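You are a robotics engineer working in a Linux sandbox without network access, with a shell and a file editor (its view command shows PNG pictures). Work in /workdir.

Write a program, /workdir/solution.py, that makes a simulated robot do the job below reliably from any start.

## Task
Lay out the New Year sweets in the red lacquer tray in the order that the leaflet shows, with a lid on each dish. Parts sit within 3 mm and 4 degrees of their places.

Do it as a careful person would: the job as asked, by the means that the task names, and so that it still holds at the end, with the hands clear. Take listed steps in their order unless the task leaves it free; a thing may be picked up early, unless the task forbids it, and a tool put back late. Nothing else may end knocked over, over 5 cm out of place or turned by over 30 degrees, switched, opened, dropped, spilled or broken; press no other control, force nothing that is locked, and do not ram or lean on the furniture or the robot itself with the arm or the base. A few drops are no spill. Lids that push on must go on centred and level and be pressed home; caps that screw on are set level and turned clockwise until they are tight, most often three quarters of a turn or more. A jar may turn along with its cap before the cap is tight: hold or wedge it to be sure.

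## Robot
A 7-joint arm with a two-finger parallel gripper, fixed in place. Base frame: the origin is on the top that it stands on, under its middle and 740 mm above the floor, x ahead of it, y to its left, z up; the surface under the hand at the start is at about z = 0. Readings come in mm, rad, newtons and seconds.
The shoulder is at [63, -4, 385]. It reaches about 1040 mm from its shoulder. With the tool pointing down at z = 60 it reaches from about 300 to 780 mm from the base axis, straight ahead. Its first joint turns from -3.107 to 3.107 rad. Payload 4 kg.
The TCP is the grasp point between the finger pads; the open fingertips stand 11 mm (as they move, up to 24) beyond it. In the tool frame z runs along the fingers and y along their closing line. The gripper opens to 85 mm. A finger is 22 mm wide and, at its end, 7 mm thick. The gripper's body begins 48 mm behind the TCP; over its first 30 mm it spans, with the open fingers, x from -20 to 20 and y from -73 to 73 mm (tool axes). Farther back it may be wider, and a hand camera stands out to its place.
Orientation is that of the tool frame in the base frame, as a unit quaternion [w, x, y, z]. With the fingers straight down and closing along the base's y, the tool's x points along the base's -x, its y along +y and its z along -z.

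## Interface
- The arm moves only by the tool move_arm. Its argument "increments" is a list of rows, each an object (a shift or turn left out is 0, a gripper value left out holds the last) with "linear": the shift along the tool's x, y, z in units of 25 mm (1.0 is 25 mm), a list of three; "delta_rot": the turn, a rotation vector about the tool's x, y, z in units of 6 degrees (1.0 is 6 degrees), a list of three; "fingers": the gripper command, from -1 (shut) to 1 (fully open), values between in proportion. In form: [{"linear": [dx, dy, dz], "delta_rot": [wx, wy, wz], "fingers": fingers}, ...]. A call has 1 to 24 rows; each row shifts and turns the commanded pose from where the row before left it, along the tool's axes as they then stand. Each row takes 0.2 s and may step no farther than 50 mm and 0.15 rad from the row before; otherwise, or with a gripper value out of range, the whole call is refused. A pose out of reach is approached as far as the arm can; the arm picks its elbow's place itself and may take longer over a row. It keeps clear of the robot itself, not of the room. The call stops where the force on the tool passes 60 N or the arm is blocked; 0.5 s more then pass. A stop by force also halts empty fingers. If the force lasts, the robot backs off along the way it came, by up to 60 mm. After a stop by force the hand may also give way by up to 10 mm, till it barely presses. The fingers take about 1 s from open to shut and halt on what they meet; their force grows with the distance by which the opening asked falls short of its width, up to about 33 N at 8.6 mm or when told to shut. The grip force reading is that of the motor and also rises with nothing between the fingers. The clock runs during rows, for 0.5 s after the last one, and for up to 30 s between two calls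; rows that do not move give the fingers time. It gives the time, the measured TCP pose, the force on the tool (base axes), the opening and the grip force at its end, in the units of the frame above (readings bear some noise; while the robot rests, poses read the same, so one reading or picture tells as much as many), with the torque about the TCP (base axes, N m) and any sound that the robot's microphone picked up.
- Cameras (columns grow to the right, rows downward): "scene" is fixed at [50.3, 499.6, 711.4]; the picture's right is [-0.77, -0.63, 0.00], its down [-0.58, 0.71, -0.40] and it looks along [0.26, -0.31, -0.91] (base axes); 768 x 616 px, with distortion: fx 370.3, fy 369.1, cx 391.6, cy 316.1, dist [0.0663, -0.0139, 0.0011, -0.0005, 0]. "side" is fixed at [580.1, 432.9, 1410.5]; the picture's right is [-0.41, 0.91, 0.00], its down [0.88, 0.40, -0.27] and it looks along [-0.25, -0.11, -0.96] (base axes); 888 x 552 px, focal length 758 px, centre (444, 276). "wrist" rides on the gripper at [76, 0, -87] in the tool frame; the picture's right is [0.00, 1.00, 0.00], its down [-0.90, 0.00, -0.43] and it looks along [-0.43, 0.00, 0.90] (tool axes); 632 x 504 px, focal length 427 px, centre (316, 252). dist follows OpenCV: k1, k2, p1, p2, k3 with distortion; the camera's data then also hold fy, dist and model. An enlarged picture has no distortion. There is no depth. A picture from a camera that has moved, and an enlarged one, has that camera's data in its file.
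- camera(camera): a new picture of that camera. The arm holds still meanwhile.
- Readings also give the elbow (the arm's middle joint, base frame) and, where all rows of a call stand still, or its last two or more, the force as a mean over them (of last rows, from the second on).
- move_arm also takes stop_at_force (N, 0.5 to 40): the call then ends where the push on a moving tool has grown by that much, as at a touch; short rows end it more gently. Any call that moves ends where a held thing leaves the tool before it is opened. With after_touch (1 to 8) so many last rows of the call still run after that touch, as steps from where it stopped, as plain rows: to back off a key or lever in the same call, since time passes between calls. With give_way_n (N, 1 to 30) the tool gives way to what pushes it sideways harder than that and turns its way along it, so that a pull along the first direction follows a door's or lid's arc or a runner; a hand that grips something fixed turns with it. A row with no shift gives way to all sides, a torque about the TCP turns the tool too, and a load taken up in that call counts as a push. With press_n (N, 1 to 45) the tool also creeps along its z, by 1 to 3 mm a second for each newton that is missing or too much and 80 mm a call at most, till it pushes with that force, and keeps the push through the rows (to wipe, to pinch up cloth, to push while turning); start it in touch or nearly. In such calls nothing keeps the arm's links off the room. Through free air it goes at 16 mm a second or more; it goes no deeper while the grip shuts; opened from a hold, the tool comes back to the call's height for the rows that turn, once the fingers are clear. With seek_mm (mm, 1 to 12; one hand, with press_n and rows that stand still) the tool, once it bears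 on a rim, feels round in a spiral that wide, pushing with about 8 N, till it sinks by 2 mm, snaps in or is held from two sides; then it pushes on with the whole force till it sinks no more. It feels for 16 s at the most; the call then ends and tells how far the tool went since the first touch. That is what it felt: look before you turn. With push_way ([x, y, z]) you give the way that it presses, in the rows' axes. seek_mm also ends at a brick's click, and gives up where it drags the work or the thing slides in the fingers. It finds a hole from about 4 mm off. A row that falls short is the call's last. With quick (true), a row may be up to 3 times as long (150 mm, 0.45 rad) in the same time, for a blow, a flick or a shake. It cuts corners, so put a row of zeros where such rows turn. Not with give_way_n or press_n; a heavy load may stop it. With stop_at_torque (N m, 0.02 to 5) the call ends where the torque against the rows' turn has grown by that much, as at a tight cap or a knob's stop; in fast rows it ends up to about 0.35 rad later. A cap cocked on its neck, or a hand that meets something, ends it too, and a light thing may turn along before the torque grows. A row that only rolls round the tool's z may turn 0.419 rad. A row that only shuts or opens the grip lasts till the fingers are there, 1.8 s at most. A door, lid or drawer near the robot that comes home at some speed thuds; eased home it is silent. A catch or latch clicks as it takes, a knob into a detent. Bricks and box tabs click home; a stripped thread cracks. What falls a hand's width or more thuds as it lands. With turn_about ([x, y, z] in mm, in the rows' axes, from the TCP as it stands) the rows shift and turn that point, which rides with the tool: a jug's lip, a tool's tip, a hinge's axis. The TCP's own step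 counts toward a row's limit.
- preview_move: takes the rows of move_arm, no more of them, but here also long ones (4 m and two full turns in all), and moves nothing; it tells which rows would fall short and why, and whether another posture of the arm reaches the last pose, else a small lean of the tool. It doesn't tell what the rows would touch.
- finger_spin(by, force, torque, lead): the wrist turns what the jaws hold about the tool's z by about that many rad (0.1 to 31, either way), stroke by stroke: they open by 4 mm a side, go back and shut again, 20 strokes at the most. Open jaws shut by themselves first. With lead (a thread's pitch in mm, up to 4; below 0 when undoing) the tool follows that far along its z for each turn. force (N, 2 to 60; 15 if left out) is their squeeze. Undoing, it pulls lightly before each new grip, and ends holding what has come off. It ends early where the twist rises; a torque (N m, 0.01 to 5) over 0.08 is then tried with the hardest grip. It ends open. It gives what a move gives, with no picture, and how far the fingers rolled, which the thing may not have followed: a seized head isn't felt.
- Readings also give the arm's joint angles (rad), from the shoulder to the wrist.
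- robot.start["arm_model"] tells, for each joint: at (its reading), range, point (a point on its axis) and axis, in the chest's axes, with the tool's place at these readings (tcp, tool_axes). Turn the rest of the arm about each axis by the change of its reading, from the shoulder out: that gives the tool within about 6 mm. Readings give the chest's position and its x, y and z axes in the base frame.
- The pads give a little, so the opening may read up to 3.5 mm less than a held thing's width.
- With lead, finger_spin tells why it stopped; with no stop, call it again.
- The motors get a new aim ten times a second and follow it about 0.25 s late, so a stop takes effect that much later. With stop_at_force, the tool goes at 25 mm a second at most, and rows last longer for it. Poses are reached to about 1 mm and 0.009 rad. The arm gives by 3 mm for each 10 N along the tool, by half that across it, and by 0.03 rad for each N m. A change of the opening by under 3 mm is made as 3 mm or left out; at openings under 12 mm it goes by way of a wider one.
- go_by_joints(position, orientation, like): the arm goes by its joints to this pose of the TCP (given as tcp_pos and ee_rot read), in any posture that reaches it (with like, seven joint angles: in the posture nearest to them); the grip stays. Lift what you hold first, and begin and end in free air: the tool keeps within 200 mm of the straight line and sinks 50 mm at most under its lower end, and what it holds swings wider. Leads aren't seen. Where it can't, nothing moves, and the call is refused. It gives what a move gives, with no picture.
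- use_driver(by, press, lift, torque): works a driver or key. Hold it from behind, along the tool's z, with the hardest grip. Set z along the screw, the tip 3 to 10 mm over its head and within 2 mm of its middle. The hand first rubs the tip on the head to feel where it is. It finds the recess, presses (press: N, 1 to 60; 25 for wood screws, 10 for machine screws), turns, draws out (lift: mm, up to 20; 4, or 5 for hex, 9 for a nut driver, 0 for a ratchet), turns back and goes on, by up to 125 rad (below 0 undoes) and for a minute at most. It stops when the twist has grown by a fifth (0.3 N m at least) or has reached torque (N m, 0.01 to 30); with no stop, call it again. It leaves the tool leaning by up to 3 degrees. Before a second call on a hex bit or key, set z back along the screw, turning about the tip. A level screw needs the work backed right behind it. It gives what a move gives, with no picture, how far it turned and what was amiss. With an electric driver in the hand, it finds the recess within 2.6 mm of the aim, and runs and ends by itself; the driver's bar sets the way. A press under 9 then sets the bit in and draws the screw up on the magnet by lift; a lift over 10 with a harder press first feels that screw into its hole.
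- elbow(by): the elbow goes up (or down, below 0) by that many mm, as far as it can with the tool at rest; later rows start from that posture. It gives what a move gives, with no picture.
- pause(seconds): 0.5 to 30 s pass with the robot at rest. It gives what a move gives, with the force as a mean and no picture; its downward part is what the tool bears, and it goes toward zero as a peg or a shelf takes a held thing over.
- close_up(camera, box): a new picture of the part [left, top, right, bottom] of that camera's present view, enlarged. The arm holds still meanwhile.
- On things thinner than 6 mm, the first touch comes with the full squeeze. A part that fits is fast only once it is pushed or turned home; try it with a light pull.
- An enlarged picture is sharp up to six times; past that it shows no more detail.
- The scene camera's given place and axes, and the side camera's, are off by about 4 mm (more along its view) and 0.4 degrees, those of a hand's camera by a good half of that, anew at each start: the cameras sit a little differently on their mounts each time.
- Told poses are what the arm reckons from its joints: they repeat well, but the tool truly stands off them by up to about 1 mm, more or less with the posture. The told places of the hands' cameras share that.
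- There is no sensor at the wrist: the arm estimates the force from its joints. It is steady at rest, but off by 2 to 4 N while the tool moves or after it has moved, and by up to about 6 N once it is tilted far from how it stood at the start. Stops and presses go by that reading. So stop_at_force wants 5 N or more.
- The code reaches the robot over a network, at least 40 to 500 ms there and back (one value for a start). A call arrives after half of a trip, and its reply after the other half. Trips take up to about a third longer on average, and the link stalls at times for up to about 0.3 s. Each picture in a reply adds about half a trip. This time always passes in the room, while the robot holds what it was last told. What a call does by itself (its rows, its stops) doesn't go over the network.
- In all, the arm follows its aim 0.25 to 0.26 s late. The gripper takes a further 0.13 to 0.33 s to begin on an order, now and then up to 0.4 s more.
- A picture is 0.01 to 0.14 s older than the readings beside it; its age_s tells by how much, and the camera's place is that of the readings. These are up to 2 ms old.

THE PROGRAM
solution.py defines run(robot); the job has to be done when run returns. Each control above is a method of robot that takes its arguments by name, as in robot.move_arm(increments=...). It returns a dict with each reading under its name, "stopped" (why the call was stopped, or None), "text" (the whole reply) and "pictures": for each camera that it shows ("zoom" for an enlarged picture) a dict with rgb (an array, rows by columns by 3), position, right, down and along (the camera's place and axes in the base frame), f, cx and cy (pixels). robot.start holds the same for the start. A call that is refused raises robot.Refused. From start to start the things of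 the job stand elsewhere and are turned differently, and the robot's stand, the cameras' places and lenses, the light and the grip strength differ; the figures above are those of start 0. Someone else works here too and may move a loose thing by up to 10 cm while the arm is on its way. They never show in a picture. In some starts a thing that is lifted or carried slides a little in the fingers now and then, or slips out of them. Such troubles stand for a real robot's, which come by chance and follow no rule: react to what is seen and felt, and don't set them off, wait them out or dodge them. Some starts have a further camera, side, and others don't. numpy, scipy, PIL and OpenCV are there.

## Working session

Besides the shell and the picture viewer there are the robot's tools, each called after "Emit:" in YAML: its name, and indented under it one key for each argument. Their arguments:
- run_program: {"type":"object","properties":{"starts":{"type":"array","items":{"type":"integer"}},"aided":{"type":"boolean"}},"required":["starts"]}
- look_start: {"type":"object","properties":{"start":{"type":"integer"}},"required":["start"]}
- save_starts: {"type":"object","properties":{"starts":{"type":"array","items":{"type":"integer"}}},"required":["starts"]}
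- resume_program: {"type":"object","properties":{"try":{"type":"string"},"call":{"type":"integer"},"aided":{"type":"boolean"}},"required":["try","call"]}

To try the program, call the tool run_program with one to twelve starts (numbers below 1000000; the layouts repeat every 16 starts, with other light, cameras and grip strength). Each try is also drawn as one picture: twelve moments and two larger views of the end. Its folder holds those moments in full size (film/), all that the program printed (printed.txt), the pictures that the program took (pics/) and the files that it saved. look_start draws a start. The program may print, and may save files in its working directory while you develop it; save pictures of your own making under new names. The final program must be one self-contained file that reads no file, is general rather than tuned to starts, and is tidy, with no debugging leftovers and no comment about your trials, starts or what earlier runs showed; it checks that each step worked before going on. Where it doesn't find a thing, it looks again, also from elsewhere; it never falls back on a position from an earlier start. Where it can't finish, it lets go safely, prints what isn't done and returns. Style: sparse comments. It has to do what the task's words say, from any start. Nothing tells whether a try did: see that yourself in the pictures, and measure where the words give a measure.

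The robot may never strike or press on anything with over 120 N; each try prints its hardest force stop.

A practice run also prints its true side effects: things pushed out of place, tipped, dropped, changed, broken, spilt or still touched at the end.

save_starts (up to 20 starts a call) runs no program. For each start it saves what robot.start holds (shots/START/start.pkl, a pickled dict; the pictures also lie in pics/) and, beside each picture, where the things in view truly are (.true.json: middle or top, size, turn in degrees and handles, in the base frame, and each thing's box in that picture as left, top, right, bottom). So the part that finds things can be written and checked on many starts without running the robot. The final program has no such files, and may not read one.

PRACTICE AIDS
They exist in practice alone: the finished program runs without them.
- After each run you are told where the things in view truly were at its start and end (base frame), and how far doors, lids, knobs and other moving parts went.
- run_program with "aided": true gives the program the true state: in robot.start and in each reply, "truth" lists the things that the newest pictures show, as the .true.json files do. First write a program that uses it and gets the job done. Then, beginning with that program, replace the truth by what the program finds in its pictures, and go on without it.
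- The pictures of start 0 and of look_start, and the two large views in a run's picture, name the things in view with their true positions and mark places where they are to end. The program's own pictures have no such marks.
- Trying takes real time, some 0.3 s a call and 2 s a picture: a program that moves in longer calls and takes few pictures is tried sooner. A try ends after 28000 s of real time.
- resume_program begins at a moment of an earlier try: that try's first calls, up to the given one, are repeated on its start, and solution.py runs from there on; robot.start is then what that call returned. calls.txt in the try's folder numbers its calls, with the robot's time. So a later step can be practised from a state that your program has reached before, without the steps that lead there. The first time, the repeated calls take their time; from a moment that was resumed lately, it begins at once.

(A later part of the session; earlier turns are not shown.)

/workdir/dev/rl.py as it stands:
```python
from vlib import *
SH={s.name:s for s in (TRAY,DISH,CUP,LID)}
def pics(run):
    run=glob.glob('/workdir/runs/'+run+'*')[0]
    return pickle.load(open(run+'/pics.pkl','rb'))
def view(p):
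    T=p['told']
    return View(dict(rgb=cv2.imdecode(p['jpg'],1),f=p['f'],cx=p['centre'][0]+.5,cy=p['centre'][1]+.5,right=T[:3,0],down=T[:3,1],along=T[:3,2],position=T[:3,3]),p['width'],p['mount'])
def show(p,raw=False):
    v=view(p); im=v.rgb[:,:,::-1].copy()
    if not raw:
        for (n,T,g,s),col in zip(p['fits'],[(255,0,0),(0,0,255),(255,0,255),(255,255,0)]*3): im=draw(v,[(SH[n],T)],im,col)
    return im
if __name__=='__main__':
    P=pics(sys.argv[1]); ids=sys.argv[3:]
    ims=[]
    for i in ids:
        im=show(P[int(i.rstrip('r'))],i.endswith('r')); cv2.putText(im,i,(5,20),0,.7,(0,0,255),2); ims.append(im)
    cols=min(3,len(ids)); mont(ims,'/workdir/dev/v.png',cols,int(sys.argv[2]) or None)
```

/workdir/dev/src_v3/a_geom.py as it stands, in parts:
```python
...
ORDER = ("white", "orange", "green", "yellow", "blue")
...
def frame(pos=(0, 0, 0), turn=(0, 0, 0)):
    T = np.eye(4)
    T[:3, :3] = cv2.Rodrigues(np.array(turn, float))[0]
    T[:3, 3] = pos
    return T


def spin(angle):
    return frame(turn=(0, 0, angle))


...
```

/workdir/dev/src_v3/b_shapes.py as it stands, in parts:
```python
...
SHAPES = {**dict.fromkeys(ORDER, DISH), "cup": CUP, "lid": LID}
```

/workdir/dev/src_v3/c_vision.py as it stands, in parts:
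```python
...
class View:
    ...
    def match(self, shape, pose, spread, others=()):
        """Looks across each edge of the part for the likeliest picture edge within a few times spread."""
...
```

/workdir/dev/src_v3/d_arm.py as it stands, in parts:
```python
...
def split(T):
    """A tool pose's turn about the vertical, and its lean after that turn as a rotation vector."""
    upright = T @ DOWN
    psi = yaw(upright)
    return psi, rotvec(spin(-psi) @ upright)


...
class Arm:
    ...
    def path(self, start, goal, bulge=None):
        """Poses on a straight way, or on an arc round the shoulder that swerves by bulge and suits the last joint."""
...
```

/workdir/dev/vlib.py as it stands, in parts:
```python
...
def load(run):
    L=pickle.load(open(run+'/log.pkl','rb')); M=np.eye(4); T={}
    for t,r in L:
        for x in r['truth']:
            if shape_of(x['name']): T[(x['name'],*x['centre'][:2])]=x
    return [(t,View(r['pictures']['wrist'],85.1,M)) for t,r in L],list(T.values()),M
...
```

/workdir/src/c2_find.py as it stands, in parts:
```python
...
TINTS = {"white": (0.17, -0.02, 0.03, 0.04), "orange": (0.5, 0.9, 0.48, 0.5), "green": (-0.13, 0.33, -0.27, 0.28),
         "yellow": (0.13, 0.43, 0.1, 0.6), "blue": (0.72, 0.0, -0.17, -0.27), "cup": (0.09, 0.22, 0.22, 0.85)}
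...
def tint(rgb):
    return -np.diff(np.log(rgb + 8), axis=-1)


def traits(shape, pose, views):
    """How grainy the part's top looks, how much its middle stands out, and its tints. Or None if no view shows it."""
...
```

Emit:
run_program:
  starts: [96,97,98,99,102,103,104,105]

```text
start 96: the program ran to its end; ended at 679 s after 374 calls; force stops 0; side effects: none; picture: runs/018_start96/film.png
truly, at the start (base frame, mm): red lacquer tray middle [307.0, 270.0, 10.0], turned -97.0 degrees; white sweet dish middle [194.0, 659.0, 25.0], turned 179.0 degrees; clear petal lid middle [420.0, 78.0, 20.0], turned -50.0 degrees; orange sweet dish middle [319.0, 676.0, 25.0], turned 109.0 degrees; clear petal lid middle [401.0, -38.0, 20.0], turned 99.0 degrees; green sweet dish middle [241.0, 545.0, 25.0], turned -82.0 degrees; clear petal lid middle [358.0, -134.0, 20.0], turned -92.0 degrees; yellow sweet dish middle [353.0, 444.0, 25.0], turned -76.0 degrees; clear petal lid middle [217.0, 41.0, 20.0], turned -102.0 degrees; blue sweet dish middle [373.0, 564.0, 25.0], turned -82.0 degrees; clear petal lid middle [231.0, -75.0, 20.0], turned 56.0 degrees; gold lotus seed cup middle [253.0, 458.0, 39.0], turned -82.0 degrees; sweet tray leaflet middle [564.0, 427.0, 133.0], turned -90.0 degrees; dish lid board middle [294.0, -44.0, 4.0], turned -92.0 degrees
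truly, at the end (base frame, mm): red lacquer tray middle [307.0, 271.0, 10.0], turned -97.0 degrees; white sweet dish middle [244.0, 279.0, 27.0], turned 173.0 degrees; clear petal lid middle [354.0, 229.0, 50.0], turned -44.0 degrees; orange sweet dish middle [282.0, 215.0, 27.0], turned -114.0 degrees; clear petal lid middle [282.0, 216.0, 50.0], turned -114.0 degrees; green sweet dish middle [354.0, 229.0, 27.0], turned -43.0 degrees; clear petal lid middle [296.0, 334.0, 50.0], turned 101.0 degrees; yellow sweet dish middle [362.0, 303.0, 27.0], turned 29.0 degrees; clear petal lid middle [363.0, 304.0, 50.0], turned 30.0 degrees; blue sweet dish middle [295.0, 333.0, 27.0], turned 102.0 degrees; clear petal lid middle [245.0, 280.0, 50.0], turned 173.0 degrees; gold lotus seed cup middle [307.0, 272.0, 41.0], turned -103.0 degrees; sweet tray leaflet middle [564.0, 427.0, 133.0], turned -90.0 degrees; dish lid board middle [294.0, -44.0, 4.0], turned -92.0 degrees; sweet dish board middle [307.0, 555.0, 4.0], turned -82.0 degrees
Trying again: the lid on orange dish does not sit right
All is in place.

start 97: the program ran to its end; ended at 541 s after 329 calls; force stops 0; side effects: none; picture: runs/018_start97/film.png
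truly, at the start (base frame, mm): red lacquer tray middle [345.0, -116.0, 10.0], turned -38.0 degrees; white sweet dish middle [534.0, 255.0, 25.0], turned -136.0 degrees; clear petal lid middle [258.0, -293.0, 19.0], turned -10.0 degrees; orange sweet dish middle [640.0, 122.0, 25.0], turned -141.0 degrees; clear petal lid middle [151.0, -376.0, 20.0], turned -138.0 degrees; green sweet dish middle [487.0, 170.0, 25.0], turned -141.0 degrees; clear petal lid middle [86.0, -435.0, 20.0], turned -138.0 degrees; yellow sweet dish middle [498.0, -7.0, 25.0], turned -6.0 degrees; clear petal lid middle [126.0, -218.0, 20.0], turned -138.0 degrees; blue sweet dish middle [572.0, 66.0, 25.0], turned -141.0 degrees; clear petal lid middle [25.0, -292.0, 20.0], turned 35.0 degrees; gold lotus seed cup middle [397.0, 93.0, 39.0], turned -27.0 degrees; sweet dish board middle [530.0, 118.0, 4.0], turned -141.0 degrees; sweet tray leaflet middle [614.0, -181.0, 133.0], turned -133.0 degrees
truly, at the end (base frame, mm): red lacquer tray middle [345.0, -116.0, 10.0], turned -38.0 degrees; white sweet dish middle [287.0, -95.0, 27.0], turned 160.0 degrees; clear petal lid middle [407.0, -99.0, 50.0], turned 15.0 degrees; orange sweet dish middle [307.0, -165.0, 27.0], turned -128.0 degrees; clear petal lid middle [383.0, -169.0, 50.0], turned -56.0 degrees; green sweet dish middle [382.0, -169.0, 27.0], turned -56.0 degrees; clear petal lid middle [287.0, -95.0, 50.0], turned 160.0 degrees; yellow sweet dish middle [406.0, -99.0, 27.0], turned 16.0 degrees; clear petal lid middle [307.0, -166.0, 50.0], turned -128.0 degrees; blue sweet dish middle [349.0, -53.0, 27.0], turned 88.0 degrees; clear petal lid middle [350.0, -53.0, 50.0], turned 88.0 degrees; gold lotus seed cup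 middle [346.0, -117.0, 41.0], turned -62.0 degrees; sweet tray leaflet middle [614.0, -181.0, 133.0], turned -133.0 degrees; sweet dish board middle [530.0, 118.0, 4.0], turned -141.0 degrees; dish lid board middle [106.0, -327.0, 4.0], turned -138.0 degrees
All is in place.

start 98: the program ran to its end; ended at 641 s after 336 calls; force stops 0; side effects: none; picture: runs/018_start98/film.png
truly, at the start (base frame, mm): red lacquer tray middle [331.0, 266.0, 10.0], turned -85.0 degrees; white sweet dish middle [239.0, 658.0, 25.0], turned 125.0 degrees; clear petal lid middle [386.0, 79.0, 17.0], turned 118.0 degrees; orange sweet dish middle [397.0, 693.0, 23.0], turned -66.0 degrees; clear petal lid middle [389.0, -62.0, 20.0], turned -90.0 degrees; green sweet dish middle [255.0, 550.0, 25.0], turned -90.0 degrees; clear petal lid middle [389.0, -150.0, 20.0], turned -90.0 degrees; yellow sweet dish middle [363.0, 466.0, 25.0], turned 91.0 degrees; clear petal lid middle [231.0, 61.0, 20.0], turned -107.0 degrees; blue sweet dish middle [389.0, 550.0, 25.0], turned -90.0 degrees; clear petal lid middle [269.0, -116.0, 20.0], turned -94.0 degrees; gold lotus seed cup middle [185.0, 435.0, 37.0], turned 49.0 degrees; sweet dish board middle [322.0, 550.0, 4.0], turned -90.0 degrees; sweet tray leaflet middle [570.0, 401.0, 133.0], turned -90.0 degrees
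truly, at the end (base frame, mm): red lacquer tray middle [331.0, 266.0, 10.0], turned -85.0 degrees; white sweet dish middle [269.0, 260.0, 27.0], turned -175.0 degrees; clear petal lid middle [380.0, 307.0, 50.0], turned 41.0 degrees; orange sweet dish middle [318.0, 204.0, 27.0], turned -103.0 degrees; clear petal lid middle [318.0, 204.0, 50.0], turned -103.0 degrees; green sweet dish middle [386.0, 233.0, 27.0], turned -31.0 degrees; clear petal lid middle [309.0, 323.0, 50.0], turned 113.0 degrees; yellow sweet dish middle [380.0, 307.0, 27.0], turned 41.0 degrees; clear petal lid middle [386.0, 233.0, 50.0], turned -31.0 degrees; blue sweet dish middle [308.0, 323.0, 27.0], turned 113.0 degrees; clear petal lid middle [270.0, 260.0, 50.0], turned -175.0 degrees; gold lotus seed cup middle [331.0, 265.0, 41.0], turned 8.0 degrees; sweet tray leaflet middle [570.0, 401.0, 133.0], turned -90.0 degrees; dish lid board middle [322.0, -62.0, 4.0], turned -90.0 degrees; sweet dish board middle [322.0, 550.0, 4.0], turned -90.0 degrees
All is in place.

start 99: the program ran to its end; ended at 662 s after 346 calls; force stops 0; side effects: none; picture: runs/018_start99/film.png
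truly, at the start (base frame, mm): red lacquer tray middle [396.0, -32.0, 10.0], turned -150.0 degrees; white sweet dish middle [627.0, 348.0, 24.0], turned 3.0 degrees; clear petal lid middle [347.0, -255.0, 20.0], turned -110.0 degrees; orange sweet dish middle [706.0, 244.0, 25.0], turned -90.0 degrees; clear petal lid middle [238.0, -330.0, 20.0], turned 48.0 degrees; green sweet dish middle [569.0, 209.0, 25.0], turned -135.0 degrees; clear petal lid middle [197.0, -418.0, 20.0], turned -138.0 degrees; yellow sweet dish middle [602.0, 52.0, 25.0], turned -135.0 degrees; clear petal lid middle [215.0, -136.0, 20.0], turned -169.0 degrees; blue sweet dish middle [664.0, 114.0, 25.0], turned -135.0 degrees; clear petal lid middle [107.0, -267.0, 20.0], turned -12.0 degrees; gold lotus seed cup middle [530.0, 134.0, 39.0], turned -154.0 degrees; sweet tray leaflet middle [719.0, -86.0, 133.0], turned -135.0 degrees
truly, at the end (base frame, mm): red lacquer tray middle [396.0, -32.0, 10.0], turned -150.0 degrees; white sweet dish middle [364.0, 23.0, 27.0], turned 119.0 degrees; clear petal lid middle [438.0, 15.0, 50.0], turned 48.0 degrees; orange sweet dish middle [335.0, -44.0, 27.0], turned -168.0 degrees; clear petal lid middle [388.0, -94.0, 50.0], turned -96.0 degrees; green sweet dish middle [388.0, -94.0, 27.0], turned -96.0 degrees; clear petal lid middle [363.0, 23.0, 50.0], turned 119.0 degrees; yellow sweet dish middle [453.0, -57.0, 27.0], turned -24.0 degrees; clear petal lid middle [334.0, -43.0, 50.0], turned -168.0 degrees; blue sweet dish middle [438.0, 15.0, 27.0], turned 48.0 degrees; clear petal lid middle [453.0, -57.0, 50.0], turned -24.0 degrees; gold lotus seed cup middle [396.0, -32.0, 41.0], turned -168.0 degrees; sweet tray leaflet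 middle [719.0, -86.0, 133.0], turned -135.0 degrees; sweet dish board middle [617.0, 161.0, 4.0], turned -135.0 degrees; dish lid board middle [184.0, -272.0, 4.0], turned -135.0 degrees
Trying again: the green dish is not where it was
All is in place.

start 102: the program ran to its end; ended at 596 s after 348 calls; force stops 0; side effects: none; picture: runs/018_start102/film.png
truly, at the start (base frame, mm): red lacquer tray middle [358.0, -48.0, 10.0], turned 128.0 degrees; white sweet dish middle [638.0, 282.0, 25.0], turned -61.0 degrees; clear petal lid middle [300.0, -257.0, 20.0], turned -137.0 degrees; orange sweet dish middle [762.0, 190.0, 25.0], turned 121.0 degrees; clear petal lid middle [236.0, -318.0, 20.0], turned -137.0 degrees; green sweet dish middle [558.0, 208.0, 25.0], turned 51.0 degrees; clear petal lid middle [61.0, -260.0, 20.0], turned 33.0 degrees; yellow sweet dish middle [553.0, 37.0, 25.0], turned -102.0 degrees; clear petal lid middle [207.0, -138.0, 20.0], turned 28.0 degrees; blue sweet dish middle [662.0, 111.0, 25.0], turned -131.0 degrees; clear petal lid middle [144.0, -220.0, 20.0], turned -137.0 degrees; gold lotus seed cup middle [503.0, 133.0, 39.0], turned -131.0 degrees; sweet tray leaflet middle [711.0, -102.0, 133.0], turned -134.0 degrees; sweet dish board middle [611.0, 155.0, 4.0], turned -131.0 degrees
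truly, at the end (base frame, mm): red lacquer tray middle [358.0, -48.0, 10.0], turned 128.0 degrees; white sweet dish middle [337.0, 10.0, 27.0], turned 110.0 degrees; clear petal lid middle [408.0, -10.0, 50.0], turned 37.0 degrees; orange sweet dish middle [295.0, -52.0, 27.0], turned -177.0 degrees; clear petal lid middle [295.0, -53.0, 50.0], turned -178.0 degrees; green sweet dish middle [341.0, -110.0, 27.0], turned -106.0 degrees; clear petal lid middle [337.0, 10.0, 50.0], turned 110.0 degrees; yellow sweet dish middle [411.0, -85.0, 27.0], turned -34.0 degrees; clear petal lid middle [410.0, -85.0, 50.0], turned -34.0 degrees; blue sweet dish middle [408.0, -10.0, 27.0], turned 38.0 degrees; clear petal lid middle [341.0, -110.0, 50.0], turned -105.0 degrees; gold lotus seed cup middle [358.0, -49.0, 41.0], turned -156.0 degrees; sweet tray leaflet middle [711.0, -102.0, 133.0], turned -134.0 degrees; dish lid board middle [190.0, -269.0, 4.0], turned -137.0 degrees; sweet dish board middle [611.0, 155.0, 4.0], turned -131.0 degrees
All is in place.

start 103: the program ran to its end; ended at 6215 s after 1327 calls; force stops 0; side effects: none; picture: runs/018_start103/film.png
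truly, at the start (base frame, mm): red lacquer tray middle [315.0, 192.0, 10.0], turned -94.0 degrees; white sweet dish middle [250.0, 641.0, 23.0], turned 55.0 degrees; clear petal lid middle [358.0, -5.0, 20.0], turned 168.0 degrees; orange sweet dish middle [409.0, 608.0, 25.0], turned 105.0 degrees; clear petal lid middle [389.0, -112.0, 20.0], turned -90.0 degrees; green sweet dish middle [255.0, 500.0, 25.0], turned -90.0 degrees; clear petal lid middle [389.0, -200.0, 20.0], turned -90.0 degrees; yellow sweet dish middle [389.0, 412.0, 25.0], turned -90.0 degrees; clear petal lid middle [248.0, 16.0, 20.0], turned 98.0 degrees; blue sweet dish middle [389.0, 500.0, 25.0], turned -90.0 degrees; clear petal lid middle [243.0, -158.0, 20.0], turned 147.0 degrees; gold lotus seed cup middle [284.0, 408.0, 39.0], turned -94.0 degrees; sweet tray leaflet middle [561.0, 342.0, 133.0], turned -91.0 degrees; sweet dish board middle [322.0, 500.0, 4.0], turned -90.0 degrees
truly, at the end (base frame, mm): red lacquer tray middle [315.0, 192.0, 10.0], turned -94.0 degrees; white sweet dish middle [252.0, 196.0, 27.0], turned 176.0 degrees; clear petal lid middle [358.0, -5.0, 20.0], turned 168.0 degrees; orange sweet dish middle [292.0, 133.0, 27.0], turned -112.0 degrees; clear petal lid middle [389.0, -112.0, 20.0], turned -90.0 degrees; green sweet dish middle [314.0, 550.0, 25.0], turned -87.0 degrees; clear petal lid middle [389.0, -200.0, 20.0], turned -90.0 degrees; yellow sweet dish middle [389.0, 412.0, 25.0], turned -90.0 degrees; clear petal lid middle [248.0, 16.0, 20.0], turned 98.0 degrees; blue sweet dish middle [389.0, 500.0, 25.0], turned -90.0 degrees; clear petal lid middle [243.0, -158.0, 20.0], turned 147.0 degrees; gold lotus seed cup middle [284.0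, 408.0, 39.0], turned -94.0 degrees; sweet tray leaflet middle [561.0, 342.0, 133.0], turned -91.0 degrees; sweet dish board middle [322.0, 500.0, 4.0], turned -90.0 degrees
Trying again: the green dish is not where it was
Trying again: the green dish is not where it was
Trying again: the green dish is not where it was
Trying again: the green dish is not where it was
Trying again: the arm fell short
Trying again: the green dish is not where it was
Trying again: the arm fell short
Trying again: the green dish is not where it was
Trying again: the arm fell short
Trying again: the arm fell short
Trying again: the arm fell short
Trying again: the arm fell short
Not done: green dish, yellow dish, blue dish, cup, lid on white dish, lid on orange dish, lid on green dish, lid on yellow dish, lid on blue dish

start 104: the program ran to its end; ended at 648 s after 362 calls; force stops 0; side effects: none; picture: runs/018_start104/film.png
truly, at the start (base frame, mm): red lacquer tray middle [287.0, 264.0, 10.0], turned -98.0 degrees; white sweet dish middle [262.0, 693.0, 24.0], turned -21.0 degrees; clear petal lid middle [392.0, 62.0, 20.0], turned 41.0 degrees; orange sweet dish middle [389.0, 657.0, 25.0], turned -100.0 degrees; clear petal lid middle [369.0, -47.0, 20.0], turned -86.0 degrees; green sweet dish middle [257.0, 558.0, 25.0], turned -92.0 degrees; clear petal lid middle [375.0, -135.0, 20.0], turned -86.0 degrees; yellow sweet dish middle [355.0, 461.0, 25.0], turned -113.0 degrees; clear petal lid middle [229.0, 32.0, 20.0], turned -86.0 degrees; blue sweet dish middle [391.0, 554.0, 25.0], turned -92.0 degrees; clear petal lid middle [235.0, -107.0, 20.0], turned -13.0 degrees; gold lotus seed cup middle [183.0, 442.0, 37.0], turned -47.0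 degrees; sweet tray leaflet middle [574.0, 435.0, 133.0], turned -90.0 degrees; dish lid board middle [302.0, -51.0, 4.0], turned -86.0 degrees; sweet dish board middle [324.0, 556.0, 4.0], turned -92.0 degrees
truly, at the end (base frame, mm): red lacquer tray middle [287.0, 264.0, 10.0], turned -98.0 degrees; white sweet dish middle [223.0, 274.0, 27.0], turned 171.0 degrees; clear petal lid middle [223.0, 274.0, 50.0], turned 171.0 degrees; orange sweet dish middle [258.0, 208.0, 27.0], turned -116.0 degrees; clear petal lid middle [276.0, 327.0, 50.0], turned 100.0 degrees; green sweet dish middle [331.0, 221.0, 27.0], turned -44.0 degrees; clear petal lid middle [257.0, 209.0, 50.0], turned -116.0 degrees; yellow sweet dish middle [343.0, 293.0, 27.0], turned 28.0 degrees; clear petal lid middle [330.0, 221.0, 50.0], turned -43.0 degrees; blue sweet dish middle [276.0, 326.0, 27.0], turned 100.0 degrees; clear petal lid middle [342.0, 294.0, 50.0], turned 29.0 degrees; gold lotus seed cup middle [286.0, 263.0, 41.0], turned -85.0 degrees; sweet dish board middle [324.0, 556.0, 4.0], turned -92.0 degrees; sweet tray leaflet middle [574.0, 435.0, 133.0], turned -90.0 degrees; dish lid board middle [302.0, -51.0, 4.0], turned -86.0 degrees
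Trying again: the cup slipped out of the fingers
All is in place.

start 105: the program ran to its end; ended at 571 s after 348 calls; force stops 0; side effects: none; picture: runs/018_start105/film.png
truly, at the start (base frame, mm): red lacquer tray middle [319.0, 207.0, 10.0], turned -88.0 degrees; white sweet dish middle [286.0, 622.0, 25.0], turned 3.0 degrees; clear petal lid middle [393.0, 7.0, 20.0], turned -23.0 degrees; orange sweet dish middle [391.0, 591.0, 25.0], turned -91.0 degrees; clear petal lid middle [389.0, -112.0, 20.0], turned -90.0 degrees; green sweet dish middle [255.0, 506.0, 25.0], turned -91.0 degrees; clear petal lid middle [389.0, -200.0, 20.0], turned -90.0 degrees; yellow sweet dish middle [387.0, 415.0, 25.0], turned -91.0 degrees; clear petal lid middle [207.0, -11.0, 20.0], turned 176.0 degrees; blue sweet dish middle [389.0, 503.0, 25.0], turned -91.0 degrees; clear petal lid middle [263.0, -155.0, 20.0], turned -161.0 degrees; gold lotus seed cup middle [266.0, 387.0, 39.0], turned -67.0 degrees; sweet tray leaflet middle [575.0, 370.0, 133.0], turned -90.0 degrees
truly, at the end (base frame, mm): red lacquer tray middle [319.0, 207.0, 10.0], turned -88.0 degrees; white sweet dish middle [257.0, 206.0, 27.0], turned -178.0 degrees; clear petal lid middle [370.0, 246.0, 50.0], turned 38.0 degrees; orange sweet dish middle [302.0, 147.0, 27.0], turned -106.0 degrees; clear petal lid middle [299.0, 267.0, 50.0], turned 110.0 degrees; green sweet dish middle [372.0, 172.0, 27.0], turned -34.0 degrees; clear petal lid middle [372.0, 172.0, 50.0], turned -34.0 degrees; yellow sweet dish middle [369.0, 245.0, 27.0], turned 38.0 degrees; clear petal lid middle [257.0, 206.0, 50.0], turned -178.0 degrees; blue sweet dish middle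 [298.0, 267.0, 27.0], turned 110.0 degrees; clear petal lid middle [302.0, 147.0, 50.0], turned -106.0 degrees; gold lotus seed cup middle [320.0, 207.0, 41.0], turned -93.0 degrees; sweet tray leaflet middle [575.0, 370.0, 133.0], turned -90.0 degrees; sweet dish board middle [322.0, 505.0, 4.0], turned -91.0 degrees; dish lid board middle [322.0, -112.0, 4.0], turned -90.0 degrees
Trying again: the white dish slipped out of the fingers
All is in place.
```

```bash
cd /workdir; grep -v "    mv" runs/018_start103/log.txt | cut -c1-220 | head -90
```

```text
leaflet (array([459.77, 341.64,   0.  ,  -0.93,   0.  ]), np.float64(223.00433852051242), np.float64(1.7015638643297804))
SURVEY tray [313.45 191.9    0.11 176.23   0.  ] mount [-0.11  0.29 -2.3  -0.03  0.01  0.01] pics 38 cpu 652
    yellow [387.91 411.36   8.51 -89.95   0.42]
    lid [ 388.44 -110.85    9.59  -90.19    0.33]
    lid [247.92  17.3   11.5   97.28   0.96]
    blue [387.95 498.78   7.54 -89.75   1.19]
    lid [357.56  -4.01   9.96 168.42   0.69]
    orange [408.19 607.76   5.95 105.15   0.46]
    lid [ 388.52 -198.72    8.77  -90.      0.12]
    cup [283.02 407.31   8.29  -0.     0.38]
    white [249.94 637.08   6.34  54.81  10.18]
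    lid [ 243.3  -157.25   11.1   146.89    0.3 ]
FALLEN green [313.45 191.9    0.  ] None pics 41
FALLEN green [312.  21.   0.] None pics 44
FALLEN green [312. 363.   0.] None pics 47
FALLEN green [141. 192.   0.] None pics 50
FALLEN green [486. 192.   0.] None pics 53
FALLEN green [483.  21.   0.] None pics 56
FALLEN green [483. 363.   0.] None pics 59
FALLEN green [141. 363.   0.] None pics 62
FALLEN green [ 312. -150.    0.] None pics 65
FALLEN green [312. 534.   0.] [255.07 500.11  40.73 -88.84 179.27] pics 68
SEEK green [313.45 191.9    0.11 176.23   0.  ] gone {} pics 68 cpu 1325
    green [255.5  500.12   6.73 -90.12   0.73] 
    true []
PLAN white [250.52 637.93   6.82  54.83  10.03] -> white grasp 0  lean -0.15 tilt 0.15 margins 19 63 roll -1.9 0.6 crowd [0.] [1.]
  fit pic68 dish [250.61 638.33   6.78  55.09   9.5 ] score 0.99 share 1.00 d [ 0.1  0.4 -0. ] [ 0.6 -1.3  0.4] 
  fit pic69 dish [250.5  638.16   6.82  55.03   9.87] score 0.98 share 1.00 d [-0.1 -0.2  0. ] [-0.4  0.2 -0.1] 
  fit pic70 dish [251.1  638.06  37.65  54.89   9.88] score 0.99 share 0.78 d [-0.4 -0.2  0.1] [ 0.2  0.1 -0.1] 
  fit pic71 dish [249.98 166.48  63.18 176.19   0.13] score 1.00 share 0.78 d [0. 0. 0.] [-0.  0. -0.] 
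  fit pic71 tray [314.95 191.43   0.02 176.08   0.  ] score 0.85 share 0.53 d [ 1.5 -0.5 -0.1] [ 0.   0.  -0.1] 
  fit pic72 dish [252.39 195.61  39.77 176.24   0.12] score 1.00 share 0.78 d [0. 0. 0.] [-0.  0. -0.] 
  fit pic72 tray [315.01 191.44   0.02 176.05   0.  ] score 0.85 share 0.44 d [ 0.1  0.  -0. ] [ 0.  0. -0.] 
  fit pic73 tray [314.82 191.68  -0.29 176.05   0.  ] score 0.95 share 0.64 d [-0.2  0.2 -0.3] [ 0.  0. -0.] 
  fit pic73 dish [252.19 196.15   9.76 176.18   0.  ] score 0.96 share 1.00 d [0.2 0.1 0. ] [-0.   0.   0.1] 
SET white [-0.21 -0.14  0.    0.13  0.  ] t 746.0 cpu 1387
PLAN orange [408.84 607.87   7.35 105.12   0.79] -> orange grasp 0  lean -0.05 tilt 0.04 margins 38 28 roll 2.3 -0.9 crowd [0.] [1.]
  fit pic74 dish [409.78 608.75   6.89 105.11   0.  ] score 0.99 share 1.00 d [ 0.9  0.9 -0.5] [-0.1 -0.8 -0. ] 
  fit pic75 dish [409.6  608.85   7.43 104.99   0.  ] score 0.99 share 1.00 d [-0.2  0.1  0.5] [-0.   0.  -0.1] 
  fit pic76 dish [410.42 608.86  38.32 104.83   0.33] score 1.00 share 0.80 d [-0.3  0.5  0.7] [-0.2 -0.  -0.2] 
  fit pic77 dish [ 259.15  147.17   60.88 -111.76    0.03] score 0.97 share 0.79 d [0. 0. 0.] [0. 0. 0.] 
  fit pic77 tray [314.52 191.56  -0.14 176.1    0.  ] score 0.62 share 0.46 d [-0.3 -0.1  0.2] [0.  0.  0.1] 
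  fit pic78 dish [ 290.78  133.74   40.16 -112.15    0.2 ] score 0.98 share 0.79 d [0. 0. 0.] [0. 0. 0.] 
  fit pic78 tray [314.55 191.57  -0.13 176.13   0.  ] score 0.72 share 0.40 d [0. 0. 0.] [0. 0. 0.] 
  fit pic79 tray [314.55 191.64   0.01 176.11   0.  ] score 0.57 share 0.52 d [-0.   0.1  0.1] [ 0. -0. -0.] 
  fit pic79 dish [ 291.45  132.98    9.97 -111.94    0.  ] score 1.00 share 1.00 d [ 0.4 -0.2 -0. ] [ 0.   0.  -0.1] 
SET orange [ 0.05  0.45  0.   -0.05  0.  ] t 796.4 cpu 1446
PLAN green [255.5  500.12   6.73 -90.12   0.73] -> green grasp 0  lean 0.05 tilt 0.06 margins 199 74 roll -1.2 0.4 crowd [3.9] [1.1]
  fit pic80 dish [255.26 499.65   8.31 -90.09   0.  ] score 1.00 share 1.00 d [-0.2 -0.5  1.6] [-0.   0.7  0. ] 
TROUBLE the green dish is not where it was
FALLEN green [255.5  500.12   0.  ] [389.13 411.1   39.48 -34.9  177.23] pics 84
SEEK green [255.5  500.12   6.73 -90.12   0.73] gone {} pics 84 cpu 1497
    yellow [255.4  499.95   7.71 -90.05   0.22] 
    blue [389.21 499.95   7.63 -90.01   0.39] 
    cup [283.86 407.39   7.68   0.     0.6 ] 
    green [387.67 410.35   5.52 -91.28   2.77] 
    true []
PLAN green [387.67 410.35   5.52 -91.28   2.77] -> green grasp 0  lean 0.0 tilt 0.05 margins 188 89 roll -0.9 0.4 crowd [1.] [1.2]
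  fit pic84 dish [388.85 411.54   7.55 -90.26   0.  ] score 1.00 share 1.00 d [1.2 1.2 2. ] [ 1.3 -2.5  1. ] 
TROUBLE the green dish is not where it was
FALLEN green [387.67 410.35   0.  ] None pics 88
FALLEN green [387. 240.   0.] None pics 91
FALLEN green [387. 582.   0.] None pics 94
FALLEN green [216. 411.   0.] [254.95 499.66  37.22  79.99 171.19] pics 97
SEEK green [387.67 410.35   5.52 -91.28   2.77] gone {} pics 97 cpu 1740
    yellow [389.04 411.92   7.61 -90.08   0.17] 
    blue [388.75 499.11   7.16 -90.23   1.58] 
    cup [283.86 407.39   7.68   0.     0.6 ] 
    green [254.48 494.47   3.62 -90.34   8.81] 
    true []
PLAN green [254.48 494.47   3.62 -90.34   8.81] -> green grasp 0  lean -0.15 tilt 0.21 margins 160 45 roll 1.8 -2.7 crowd [0.5] [1.1]
  fit pic97 dish [255.74 500.28   7.56 -90.09   0.  ] score 0.97 share 1.00 d [1.3 5.8 3.9] [ 8.8 -0.8  0.2] 
TROUBLE the green dish is not where it was
FALLEN green [254.48 494.47   0.  ] [ 255.14  500.1    40.74 -175.59  178.93] pics 101
SEEK green [254.48 494.47   3.62 -90.34   8.81] gone {} pics 101 cpu 1816
    blue [389.13 499.89   7.73 -89.97   0.24] 
    cup [283.03 407.91   3.03   0.     0.39] 
    green [255.6  499.67   6.75 -90.16   1.07] 
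    true []
PLAN green [255.6  499.67   6.75 -90.16   1.07] -> green grasp 0  lean 0.1 tilt 0.09 margins 177 119 roll 2.0 -2.8 crowd [2.3] [1.]
  fit pic101 dish [255.63 500.39   8.1  -90.15   0.  ] score 1.00 share 1.00 d [0.  0.7 1.3] [0.7 0.8 0. ] 
TROUBLE the green dish is not where it was
FALLEN green [255.6  499.67   0.  ] None pics 105
FALLEN green [426. 501.   0.] None pics 108
FALLEN green [ 84. 501.   0.] None pics 111
FALLEN green [255. 672.   0.] None pics 114
FALLEN green [255. 327.   0.] None pics 117
FALLEN green [426. 330.   0.] None pics 120
FALLEN green [ 84. 330.   0.] None pics 123
FALLEN green [ 84. 672.   0.] None pics 126
```

```bash
cd /workdir && grep -v "    mv" runs/018_start96/log.txt | cut -c1-200 | grep -n -B22 -A14 "TROUBLE" | head -70
```

```text
132-  fit pic82 cup [307.97 273.17  10.06 173.53   0.01] score 0.77 share 0.89 d [0.2 0.9 0. ] [-0.  0. -0.] 
133-  fit pic82 lid [354.94 231.19  37.55 -43.66   0.35] score 0.89 share 0.82 d [ 0.2  1.1 -1.5] [ 0.   0.4 -1.3] 
134-  fit pic82 lid [295.98 335.9   39.09 101.43   0.  ] score 0.77 share 1.00 d [0.3 1.3 0. ] [-0.   0.  -0.2] 
135-  fit pic82 lid [ 282.11  218.06   38.88 -114.63    0.  ] score 0.64 share 1.00 d [ 0.2  1.9 -0.2] [-0.   0.  -0.1] 
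136-  fit pic82 lid [245.66 281.39  37.66 173.41   1.33] score 0.89 share 1.00 d [ 0.5  1.2 -1.4] [ 0.9  0.9 -0.3] 
137-  fit pic82 lid [363.81 305.45  37.32  30.01   0.79] score 0.83 share 0.88 d [ 1.1  1.  -1.7] [-0.1  0.8  0.3] 
138-  fit pic83 tray [307.87 271.83   0.06 173.52   0.  ] score 0.80 share 0.22 d [ 0.1 -0.5  0. ] [ 0. -0. -0.] 
139-  fit pic83 tray [307.93 271.72   0.06 173.5    0.  ] score 0.83 share 0.21 d [ 0.1 -0.1 -0. ] [ 0. -0. -0.] 
140-  fit pic83 cup [307.71 272.52  10.03 173.5    0.01] score 0.75 share 0.90 d [-0.2  0.8 -0. ] [-0. -0. -0.] 
141-  fit pic83 lid [354.76 230.96  38.86 -42.97   0.  ] score 0.77 share 1.00 d [-0.1  1.4 -0.2] [ 0.  -0.  -0.6] 
142-  fit pic83 lid [296.46 335.53  38.95 101.46   0.  ] score 0.90 share 1.00 d [ 0.6  1.5 -0.1] [-0.  -0.  -0.1] 
143-  fit pic83 lid [ 282.2   217.27   37.28 -114.34    1.01] score 0.89 share 0.81 d [ 0.2  1.6 -1.8] [ 0.1 -1.   0.2] 
144-  fit pic83 lid [246.29 281.3   38.35 172.74   0.8 ] score 0.88 share 0.88 d [ 1.   1.7 -0.7] [ 0.4 -0.7 -0.9] 
145-  fit pic83 lid [363.49 304.89  39.01  29.53   0.  ] score 0.73 share 1.00 d [ 0.6  1.  -0.1] [-0.  -0.  -0.2] 
146-  fit pic84 tray [307.85 271.85   0.05 173.5    0.  ] score 0.87 share 0.19 d [-0.1  0.1 -0. ] [-0. -0. -0.] 
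147-  fit pic84 tray [307.84 271.86   0.05 173.5    0.  ] score 0.87 share 0.19 d [-0.  0. -0.] [ 0. -0.  0.] 
148-  fit pic84 cup [309.45 271.82  10.93 173.61   1.61] score 0.73 share 0.87 d [ 1.6 -0.   0.9] [-0.7 -1.5  0.1] 
149-  fit pic84 lid [354.77 230.73  39.06 -42.96   0.  ] score 0.69 share 1.00 d [-0.   1.1  0. ] [-0.   0.  -0.6] 
150-  fit pic84 lid [296.3  336.4   37.64 101.34   0.41] score 0.89 share 0.84 d [ 0.6  2.2 -1.4] [-0.3 -0.3 -0.2] 
151-  fit pic84 lid [ 282.45  217.24   39.07 -114.44    0.  ] score 0.70 share 1.00 d [0.5 1.5 0. ] [-0.   0.   0.1] 
152-  fit pic84 lid [245.43 281.49  37.04 173.57   0.97] score 0.88 share 0.94 d [ 0.2  1.7 -2. ] [-0.6 -0.7 -0.1] 
153-  fit pic84 lid [363.2  305.58  37.51  29.9    0.98] score 0.78 share 1.00 d [ 0.4  1.6 -1.5] [-1.   0.1  0.2] 
154:TROUBLE the lid on orange dish does not sit right
155-FALLEN lid [282.45 217.24   0.  ] [ 282.19  217.85   37.85 -114.47    0.29] pics 88
156-SEEK lid [ 282.45  217.24   39.05 -114.44    0.  ] gone {} pics 88 cpu 1002
157-    lid [ 282.19  217.85   37.85 -114.47    0.29] 
158-    true []
159-PLAN lid [ 282.19  217.85   37.85 -114.47    0.29] -> lid on orange grasp 0  lean 0.15 tilt 0.14 margins 23 20 roll 0.7 0.7 crowd [9.2] [1.7]
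160-  fit pic88 lid [ 282.08  217.69   37.22 -114.56    0.  ] score 0.73 share 1.00 d [-0.1 -0.2 -0.6] [ 0.3 -0.  -0.1] 
161-  fit pic89 lid [ 282.2   217.58   38.11 -114.64    0.  ] score 0.84 share 1.00 d [ 0.1 -0.1  0.9] [-0.   0.  -0.1] 
162-  fit pic90 lid [ 283.02  217.39   67.8  -114.59    0.18] score 0.92 share 0.66 d [ 0.1 -0.7 -0.3] [-0.  -0.   0.2] 
163-  fit pic91 lid [ 280.15  175.44   91.2  -114.57    0.29] score 0.91 share 0.66 d [-0. -0. -0.] [-0.  0.  0.] 
164-  fit pic91 dish [ 282.38  216.61    9.98 -114.49    0.  ] score 1.00 share 0.80 d [ 0.4  0.8 -0.1] [-0.  0.  0.] 
165-  fit pic92 lid [ 282.68  217.49   63.69 -114.58    0.39] score 0.88 share 0.66 d [ 0. -0. -0.] [-0. -0.  0.] 
166-  fit pic92 dish [ 282.37  216.59    9.99 -114.49    0.  ] score 0.89 share 0.28 d [-0. -0.  0.] [ 0. -0.  0.] 
167-  fit pic93 lid [ 282.67  217.55   38.96 -114.46    0.  ] score 0.69 share 1.00 d [ 0.3  1.  -0. ] [-0.  0.  0.] 
168-SET lid on orange [-0.99 -0.13  0.    0.04  0.  ] t 645.8 cpu 1059
```

```bash
cd /workdir/dev && cat vlib.py | head -40; python rl.py 018_start103 520 1r 2r 68r 74r 80r 84r
```

```text
import sys, pickle, glob, time
sys.path.insert(0,'/workdir/dev')
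from mont import mont
from truth import truth
exec(''.join(open('/workdir/src/'+f).read() for f in ('a_geom.py','b_shapes.py','c_vision.py','c2_find.py','d_arm.py')).replace('        pull = np.c_','        self.rows, self.str = rows, weight\n        pull = np.c_'))
np.set_printoptions(precision=2,suppress=True,linewidth=200)
RUNS=sorted(glob.glob('/workdir/runs/006_start*'))+['/workdir/runs/005_start4']
def shape_of(n): return TRAY if 'lacq' in n else CUP if 'cup' in n else LID if n.endswith('lid') else DISH if n.endswith('dish') else None
def load(run):
    L=pickle.load(open(run+'/log.pkl','rb')); M=np.eye(4); T={}
    for t,r in L:
        for x in r['truth']:
            if shape_of(x['name']): T[(x['name'],*x['centre'][:2])]=x
    return [(t,View(r['pictures']['wrist'],85.1,M)) for t,r in L],list(T.values()),M
def tpose(x): return frame(np.array(x['centre'])-UP*shape_of(x['name']).height/2)@spin(np.radians(x['yaw']))
def perr(T,x):
    sh=shape_of(x['name']); c=apply(T,UP*sh.height/2)
    return np.r_[c-x['centre'],np.degrees(wrap(yaw(T)-np.radians(x['yaw']),sh.period)) if sh.period else 0,np.degrees(tilt(T))-x['tilt']]
def draw(v,items,im=None,col=(255,0,0)):
    im=v.rgb[:,:,::-1].copy() if im is None else im
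    for sh,T in items:
        rows=sh.edges(apply(inv(T),v.eye)); P=apply(T,rows[:,:3])
        for p,ok in zip(v.project(P),v.shows(P)):
            if np.abs(p).max()<3000: cv2.circle(im,tuple(int(a*16) for a in p),12,col if ok else (0,255,0),-1,cv2.LINE_AA,4)
    return im
```

View /workdir/dev/v.png

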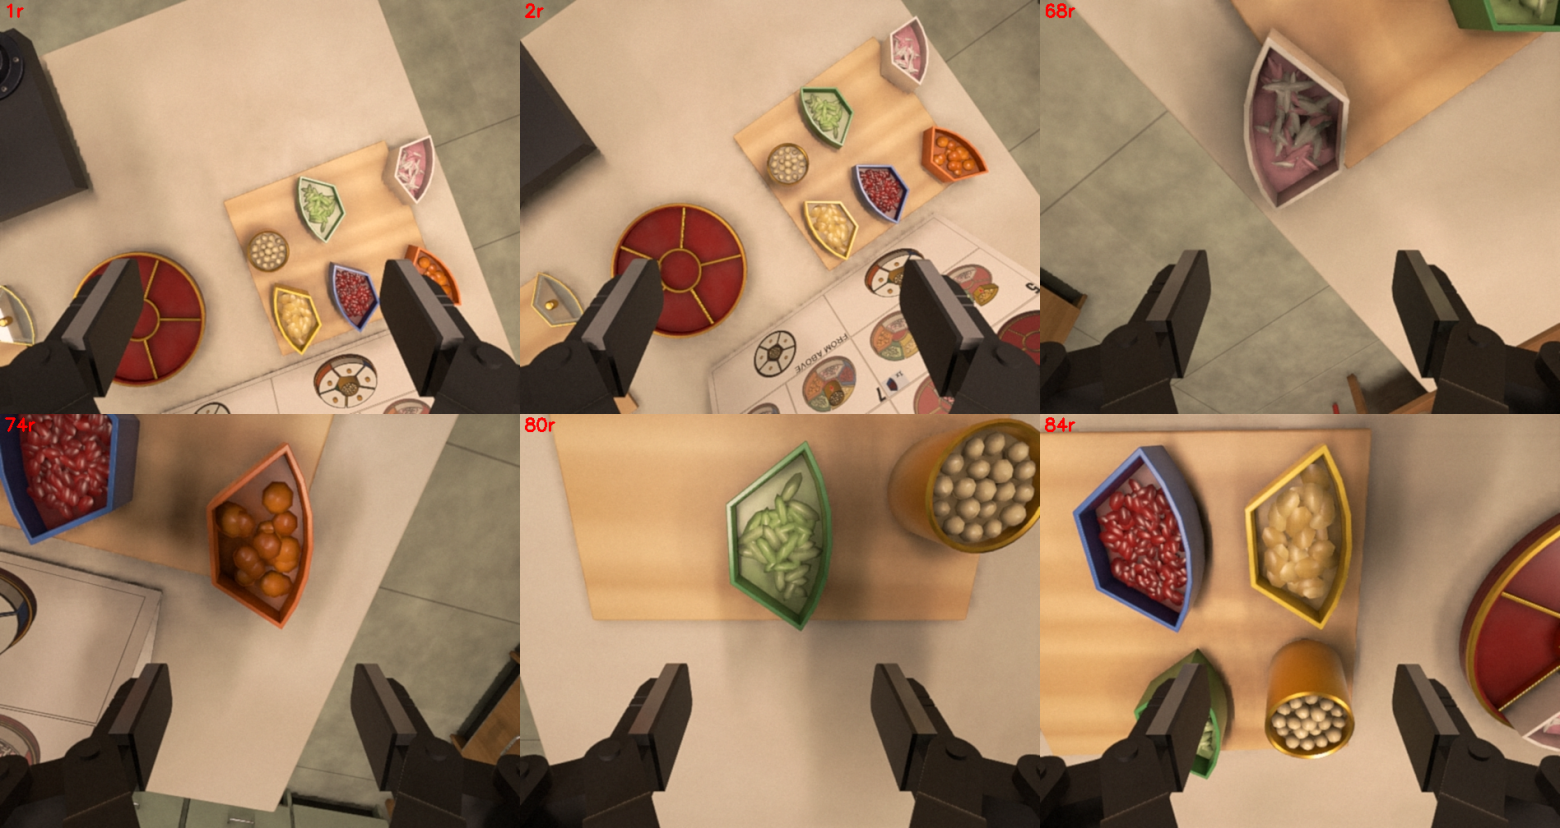

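```bash
cd /workdir/dev && cat > w1.py <<'E'
from rl import *
import re,os
out={}
for run in sorted(glob.glob('/workdir/runs/0*')):
    if not os.path.exists(run+'/pics.pkl') or not os.path.exists(run+'/log.txt'): continue
    txt=open(run+'/log.txt').read()
    if 'SURVEY' not in txt: continue
    P=pickle.load(open(run+'/pics.pkl','rb'))
    lines=txt.split('\n'); i=[k for k,l in enumerate(lines) if l.startswith('SURVEY')][0]
    parts={}
    for l in lines[i+1:i+12]:
        m=re.match(r'    (\w+) \[(.*?)\]',l)
        if m and m.group(1) in ORDER+('cup',):
            x=np.array(m.group(2).split(),float); parts[m.group(1)]=frame(x[:3])@spin(np.radians(x[3]))
    if '103' in run: parts['green']=frame((255,500,8))@spin(-np.pi/2)
    V=[view(p) for p in P[:13]]
    tr={n:traits(SHAPES[n],T,V) for n,T in parts.items()}
    px=np.concatenate([v.image[v.free>0][::50] for v in V])
    br=px[px.sum(1)>np.percentile(px.sum(1),50)]
    fing=np.concatenate([v.image[470:500,20:120].reshape(-1,3) for v in V])
    out[run]=dict(tr=tr,med=tint(np.median(br,0)),medt=np.median(tint(br),0),fing=np.median(fing,0))
    print(run[-12:],'bright',out[run]['medt'],'fing',out[run]['fing'],*[f"{n[0]}{(tr[n][2:]-TINTS[n])[[0,1]]}" for n in ORDER+('cup',) if n in tr and tr[n] is not None])
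pickle.dump(out,open('wb.pkl','wb'))
E
python w1.py
```

```text
/008_start16 bright [0.12 0.14] fing [42.29 36.92 31.85] w[0.07 0.07] o[0.12 0.08] g[0.11 0.07] y[0.08 0.04] b[0.03 0.07] c[0.09 0.06]
/009_start31 bright [0.04 0.11] fing [45.96 44.47 41.66] w[-0.02  0.04] o[ 0.01 -0.03] g[0.03 0.02] y[0.   0.03] b[-0.07  0.04] c[0.24 0.27]
/009_start33 bright [0.07 0.07] fing [50.84 45.76 40.45] w[ 0.01 -0.  ] o[-0.01 -0.23] g[ 0.07 -0.01] y[ 0.03 -0.04] b[-0.09 -0.01] c[0.05 0.02]
/009_start34 bright [0.07 0.13] fing [38.86 36.26 32.94] w[0.08 0.02] o[0.11 0.13] g[0.05 0.03] y[0.04 0.02] b[-0.02  0.04] c[0.16 0.22]
/009_start35 bright [0.07 0.12] fing [37.61 35.06 30.69] w[0.08 0.03] o[ 0.07 -0.02] g[0.07 0.04] y[0.04 0.02] b[-0.06  0.05] c[0.04 0.04]
/011_start47 bright [0.03 0.03] fing [53.48 52.3  53.19] w[-0.03 -0.03] o[ 0.01 -0.2 ] g[ 0.03 -0.06] y[-0.01 -0.05] b[-0.1  -0.05] c[0.19 0.18]
/011_start48 bright [0.04 0.07] fing [41.22 39.44 37.13] w[-0.01  0.01] o[0.04 0.05] g[ 0.05 -0.  ] y[-0.01 -0.04] b[0.01 0.01] c[ 0. -0.]
/015_start49 bright [0.06 0.11] fing [47.88 43.55 39.  ] w[-0.01  0.04] o[ 0.   -0.06] g[0.03 0.04] y[0.03 0.01] b[-0.09  0.04] c[0.03 0.08]
/015_start50 bright [0.04 0.04] fing [49.1  47.27 46.46] w[ 0.   -0.03] o[0.03 0.07] g[ 0.05 -0.03] y[-0.02 -0.07] b[-0.01 -0.02] c[0.14 0.18]
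/015_start52 bright [0.03 0.08] fing [34.39 34.8  31.68] w[ 0.02 -0.  ] o[0.05 0.14] g[-0.01  0.07] y[-0.   -0.01] b[-0.09  0.01] c[0.01 0.01]
/015_start53 bright [0.03 0.08] fing [50.34 49.36 45.86] w[ 0.04 -0.01] o[ 0.02 -0.11] g[0.01 0.02] y[-0.01 -0.01] b[-0.09  0.01] c[0.   0.01]
/016_start16 bright [0.12 0.14] fing [43.54 38.08 32.83] w[0.09 0.06] o[0.12 0.06] g[0.11 0.07] y[0.08 0.04] b[0.05 0.06] c[0.09 0.06]
/016_start35 bright [0.07 0.12] fing [40.48 37.13 30.86] w[0.08 0.04] o[ 0.09 -0.05] g[0.07 0.04] y[0.04 0.02] b[-0.08  0.04] c[0.04 0.05]
/016_start49 bright [0.06 0.11] fing [47.14 43.38 39.36] w[0.01 0.04] o[-0.01 -0.12] g[0.04 0.04] y[0.02 0.03] b[-0.09  0.03] c[0.03 0.07]
/016_start53 bright [0.03 0.08] fing [50.27 49.2  46.14] w[ 0.04 -0.01] o[ 0.02 -0.11] g[0.01 0.01] y[-0.02 -0.01] b[-0.08  0.01] c[-0.    0.01]
/017_start49 bright [0.06 0.11] fing [47.72 43.45 38.98] w[0.01 0.04] o[-0.01 -0.08] g[0.04 0.04] y[0.03 0.01] b[-0.09  0.04] c[0.04 0.07]
/017_start52 bright [0.03 0.08] fing [34.28 34.87 32.22] w[ 0.01 -0.  ] o[0.07 0.15] g[-0.    0.06] y[-0.  0.] b[-0.11  0.  ] c[0.   0.01]
/017_start53 bright [0.03 0.08] fing [50.31 49.41 45.83] w[ 0.03 -0.01] o[ 0.02 -0.1 ] g[0.01 0.02] y[-0.01 -0.01] b[-0.08  0.  ] c[-0.    0.01]
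018_start102 bright [0.08 0.15] fing [47.58 43.5  36.33] w[0.05 0.07] o[0.09 0.07] g[0.07 0.07] y[0.04 0.05] b[-0.07  0.07] c[0.04 0.07]
018_start103 bright [0.16 0.19] fing [46.71 38.49 32.28] w[0.15 0.11] o[0.17 0.11] g[0.15 0.11] y[0.13 0.09] b[-0.02  0.11] c[0.13 0.1 ]
018_start104 bright [0.07 0.11] fing [41.41 38.75 35.5 ] w[0.09 0.01] o[ 0.06 -0.  ] g[0.05 0.03] y[0.04 0.04] b[0.01 0.02] c[0.25 0.3 ]
018_start105 bright [0.03 0.04] fing [35.92 35.2  35.15] w[ 0.01 -0.04] o[ 0.04 -0.1 ] g[ 0.01 -0.04] y[ 0.   -0.03] b[-0.07 -0.04] c[ 0.   -0.02]
/018_start96 bright [0.09 0.18] fing [40.2  36.63 31.53] w[0.06 0.08] o[0.11 0.13] g[0.07 0.08] y[0.06 0.07] b[-0.02  0.09] c[0.05 0.08]
/018_start97 bright [0.07 0.14] fing [31.05 28.91 24.89] w[0.02 0.06] o[0.   0.01] g[0.04 0.07] y[0.04 0.04] b[-0.02  0.07] c[0.04 0.1 ]
/018_start98 bright [0.06 0.1 ] fing [49.02 45.86 42.41] w[0.02 0.02] o[0.07 0.11] g[0.06 0.03] y[ 0.01 -0.01] b[-0.02  0.03] c[0.22 0.22]
/018_start99 bright [0.02 0.09] fing [40.26 38.54 36.95] w[ 0.06 -0.02] o[ 0.01 -0.14] g[0.   0.01] y[-0.01 -0.  ] b[-0.04 -0.  ] c[-0.  0.]
```

Emit:
save_starts:
  starts: [200,201,202,203,204,205,206,207,208,209,210,211,212,213,214,215,216,217,218,219]

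```text
shots/200: start.pkl, pics/000_scene.true.json, pics/000_wrist.true.json, pics/000_side.true.json
shots/201: start.pkl, pics/000_scene.true.json, pics/000_wrist.true.json, pics/000_side.true.json
shots/202: start.pkl, pics/000_scene.true.json, pics/000_wrist.true.json, pics/000_side.true.json
shots/203: start.pkl, pics/000_scene.true.json, pics/000_wrist.true.json, pics/000_side.true.json
shots/204: start.pkl, pics/000_scene.true.json, pics/000_wrist.true.json, pics/000_side.true.json
shots/205: start.pkl, pics/000_scene.true.json, pics/000_wrist.true.json, pics/000_side.true.json
shots/206: start.pkl, pics/000_scene.true.json, pics/000_wrist.true.json, pics/000_side.true.json
shots/207: start.pkl, pics/000_scene.true.json, pics/000_wrist.true.json, pics/000_side.true.json
shots/208: start.pkl, pics/000_scene.true.json, pics/000_wrist.true.json, pics/000_side.true.json
shots/209: start.pkl, pics/000_scene.true.json, pics/000_wrist.true.json, pics/000_side.true.json
shots/210: start.pkl, pics/000_scene.true.json, pics/000_wrist.true.json, pics/000_side.true.json
shots/211: start.pkl, pics/000_scene.true.json, pics/000_wrist.true.json, pics/000_side.true.json
shots/212: start.pkl, pics/000_scene.true.json, pics/000_wrist.true.json, pics/000_side.true.json
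shots/213: start.pkl, pics/000_scene.true.json, pics/000_wrist.true.json, pics/000_side.true.json
shots/214: start.pkl, pics/000_scene.true.json, pics/000_wrist.true.json, pics/000_side.true.json
shots/215: start.pkl, pics/000_scene.true.json, pics/000_wrist.true.json, pics/000_side.true.json
shots/216: start.pkl, pics/000_scene.true.json, pics/000_wrist.true.json, pics/000_side.true.json
shots/217: start.pkl, pics/000_scene.true.json, pics/000_wrist.true.json, pics/000_side.true.json
shots/218: start.pkl, pics/000_scene.true.json, pics/000_wrist.true.json, pics/000_side.true.json
shots/219: start.pkl, pics/000_scene.true.json, pics/000_wrist.true.json, pics/000_side.true.json
```

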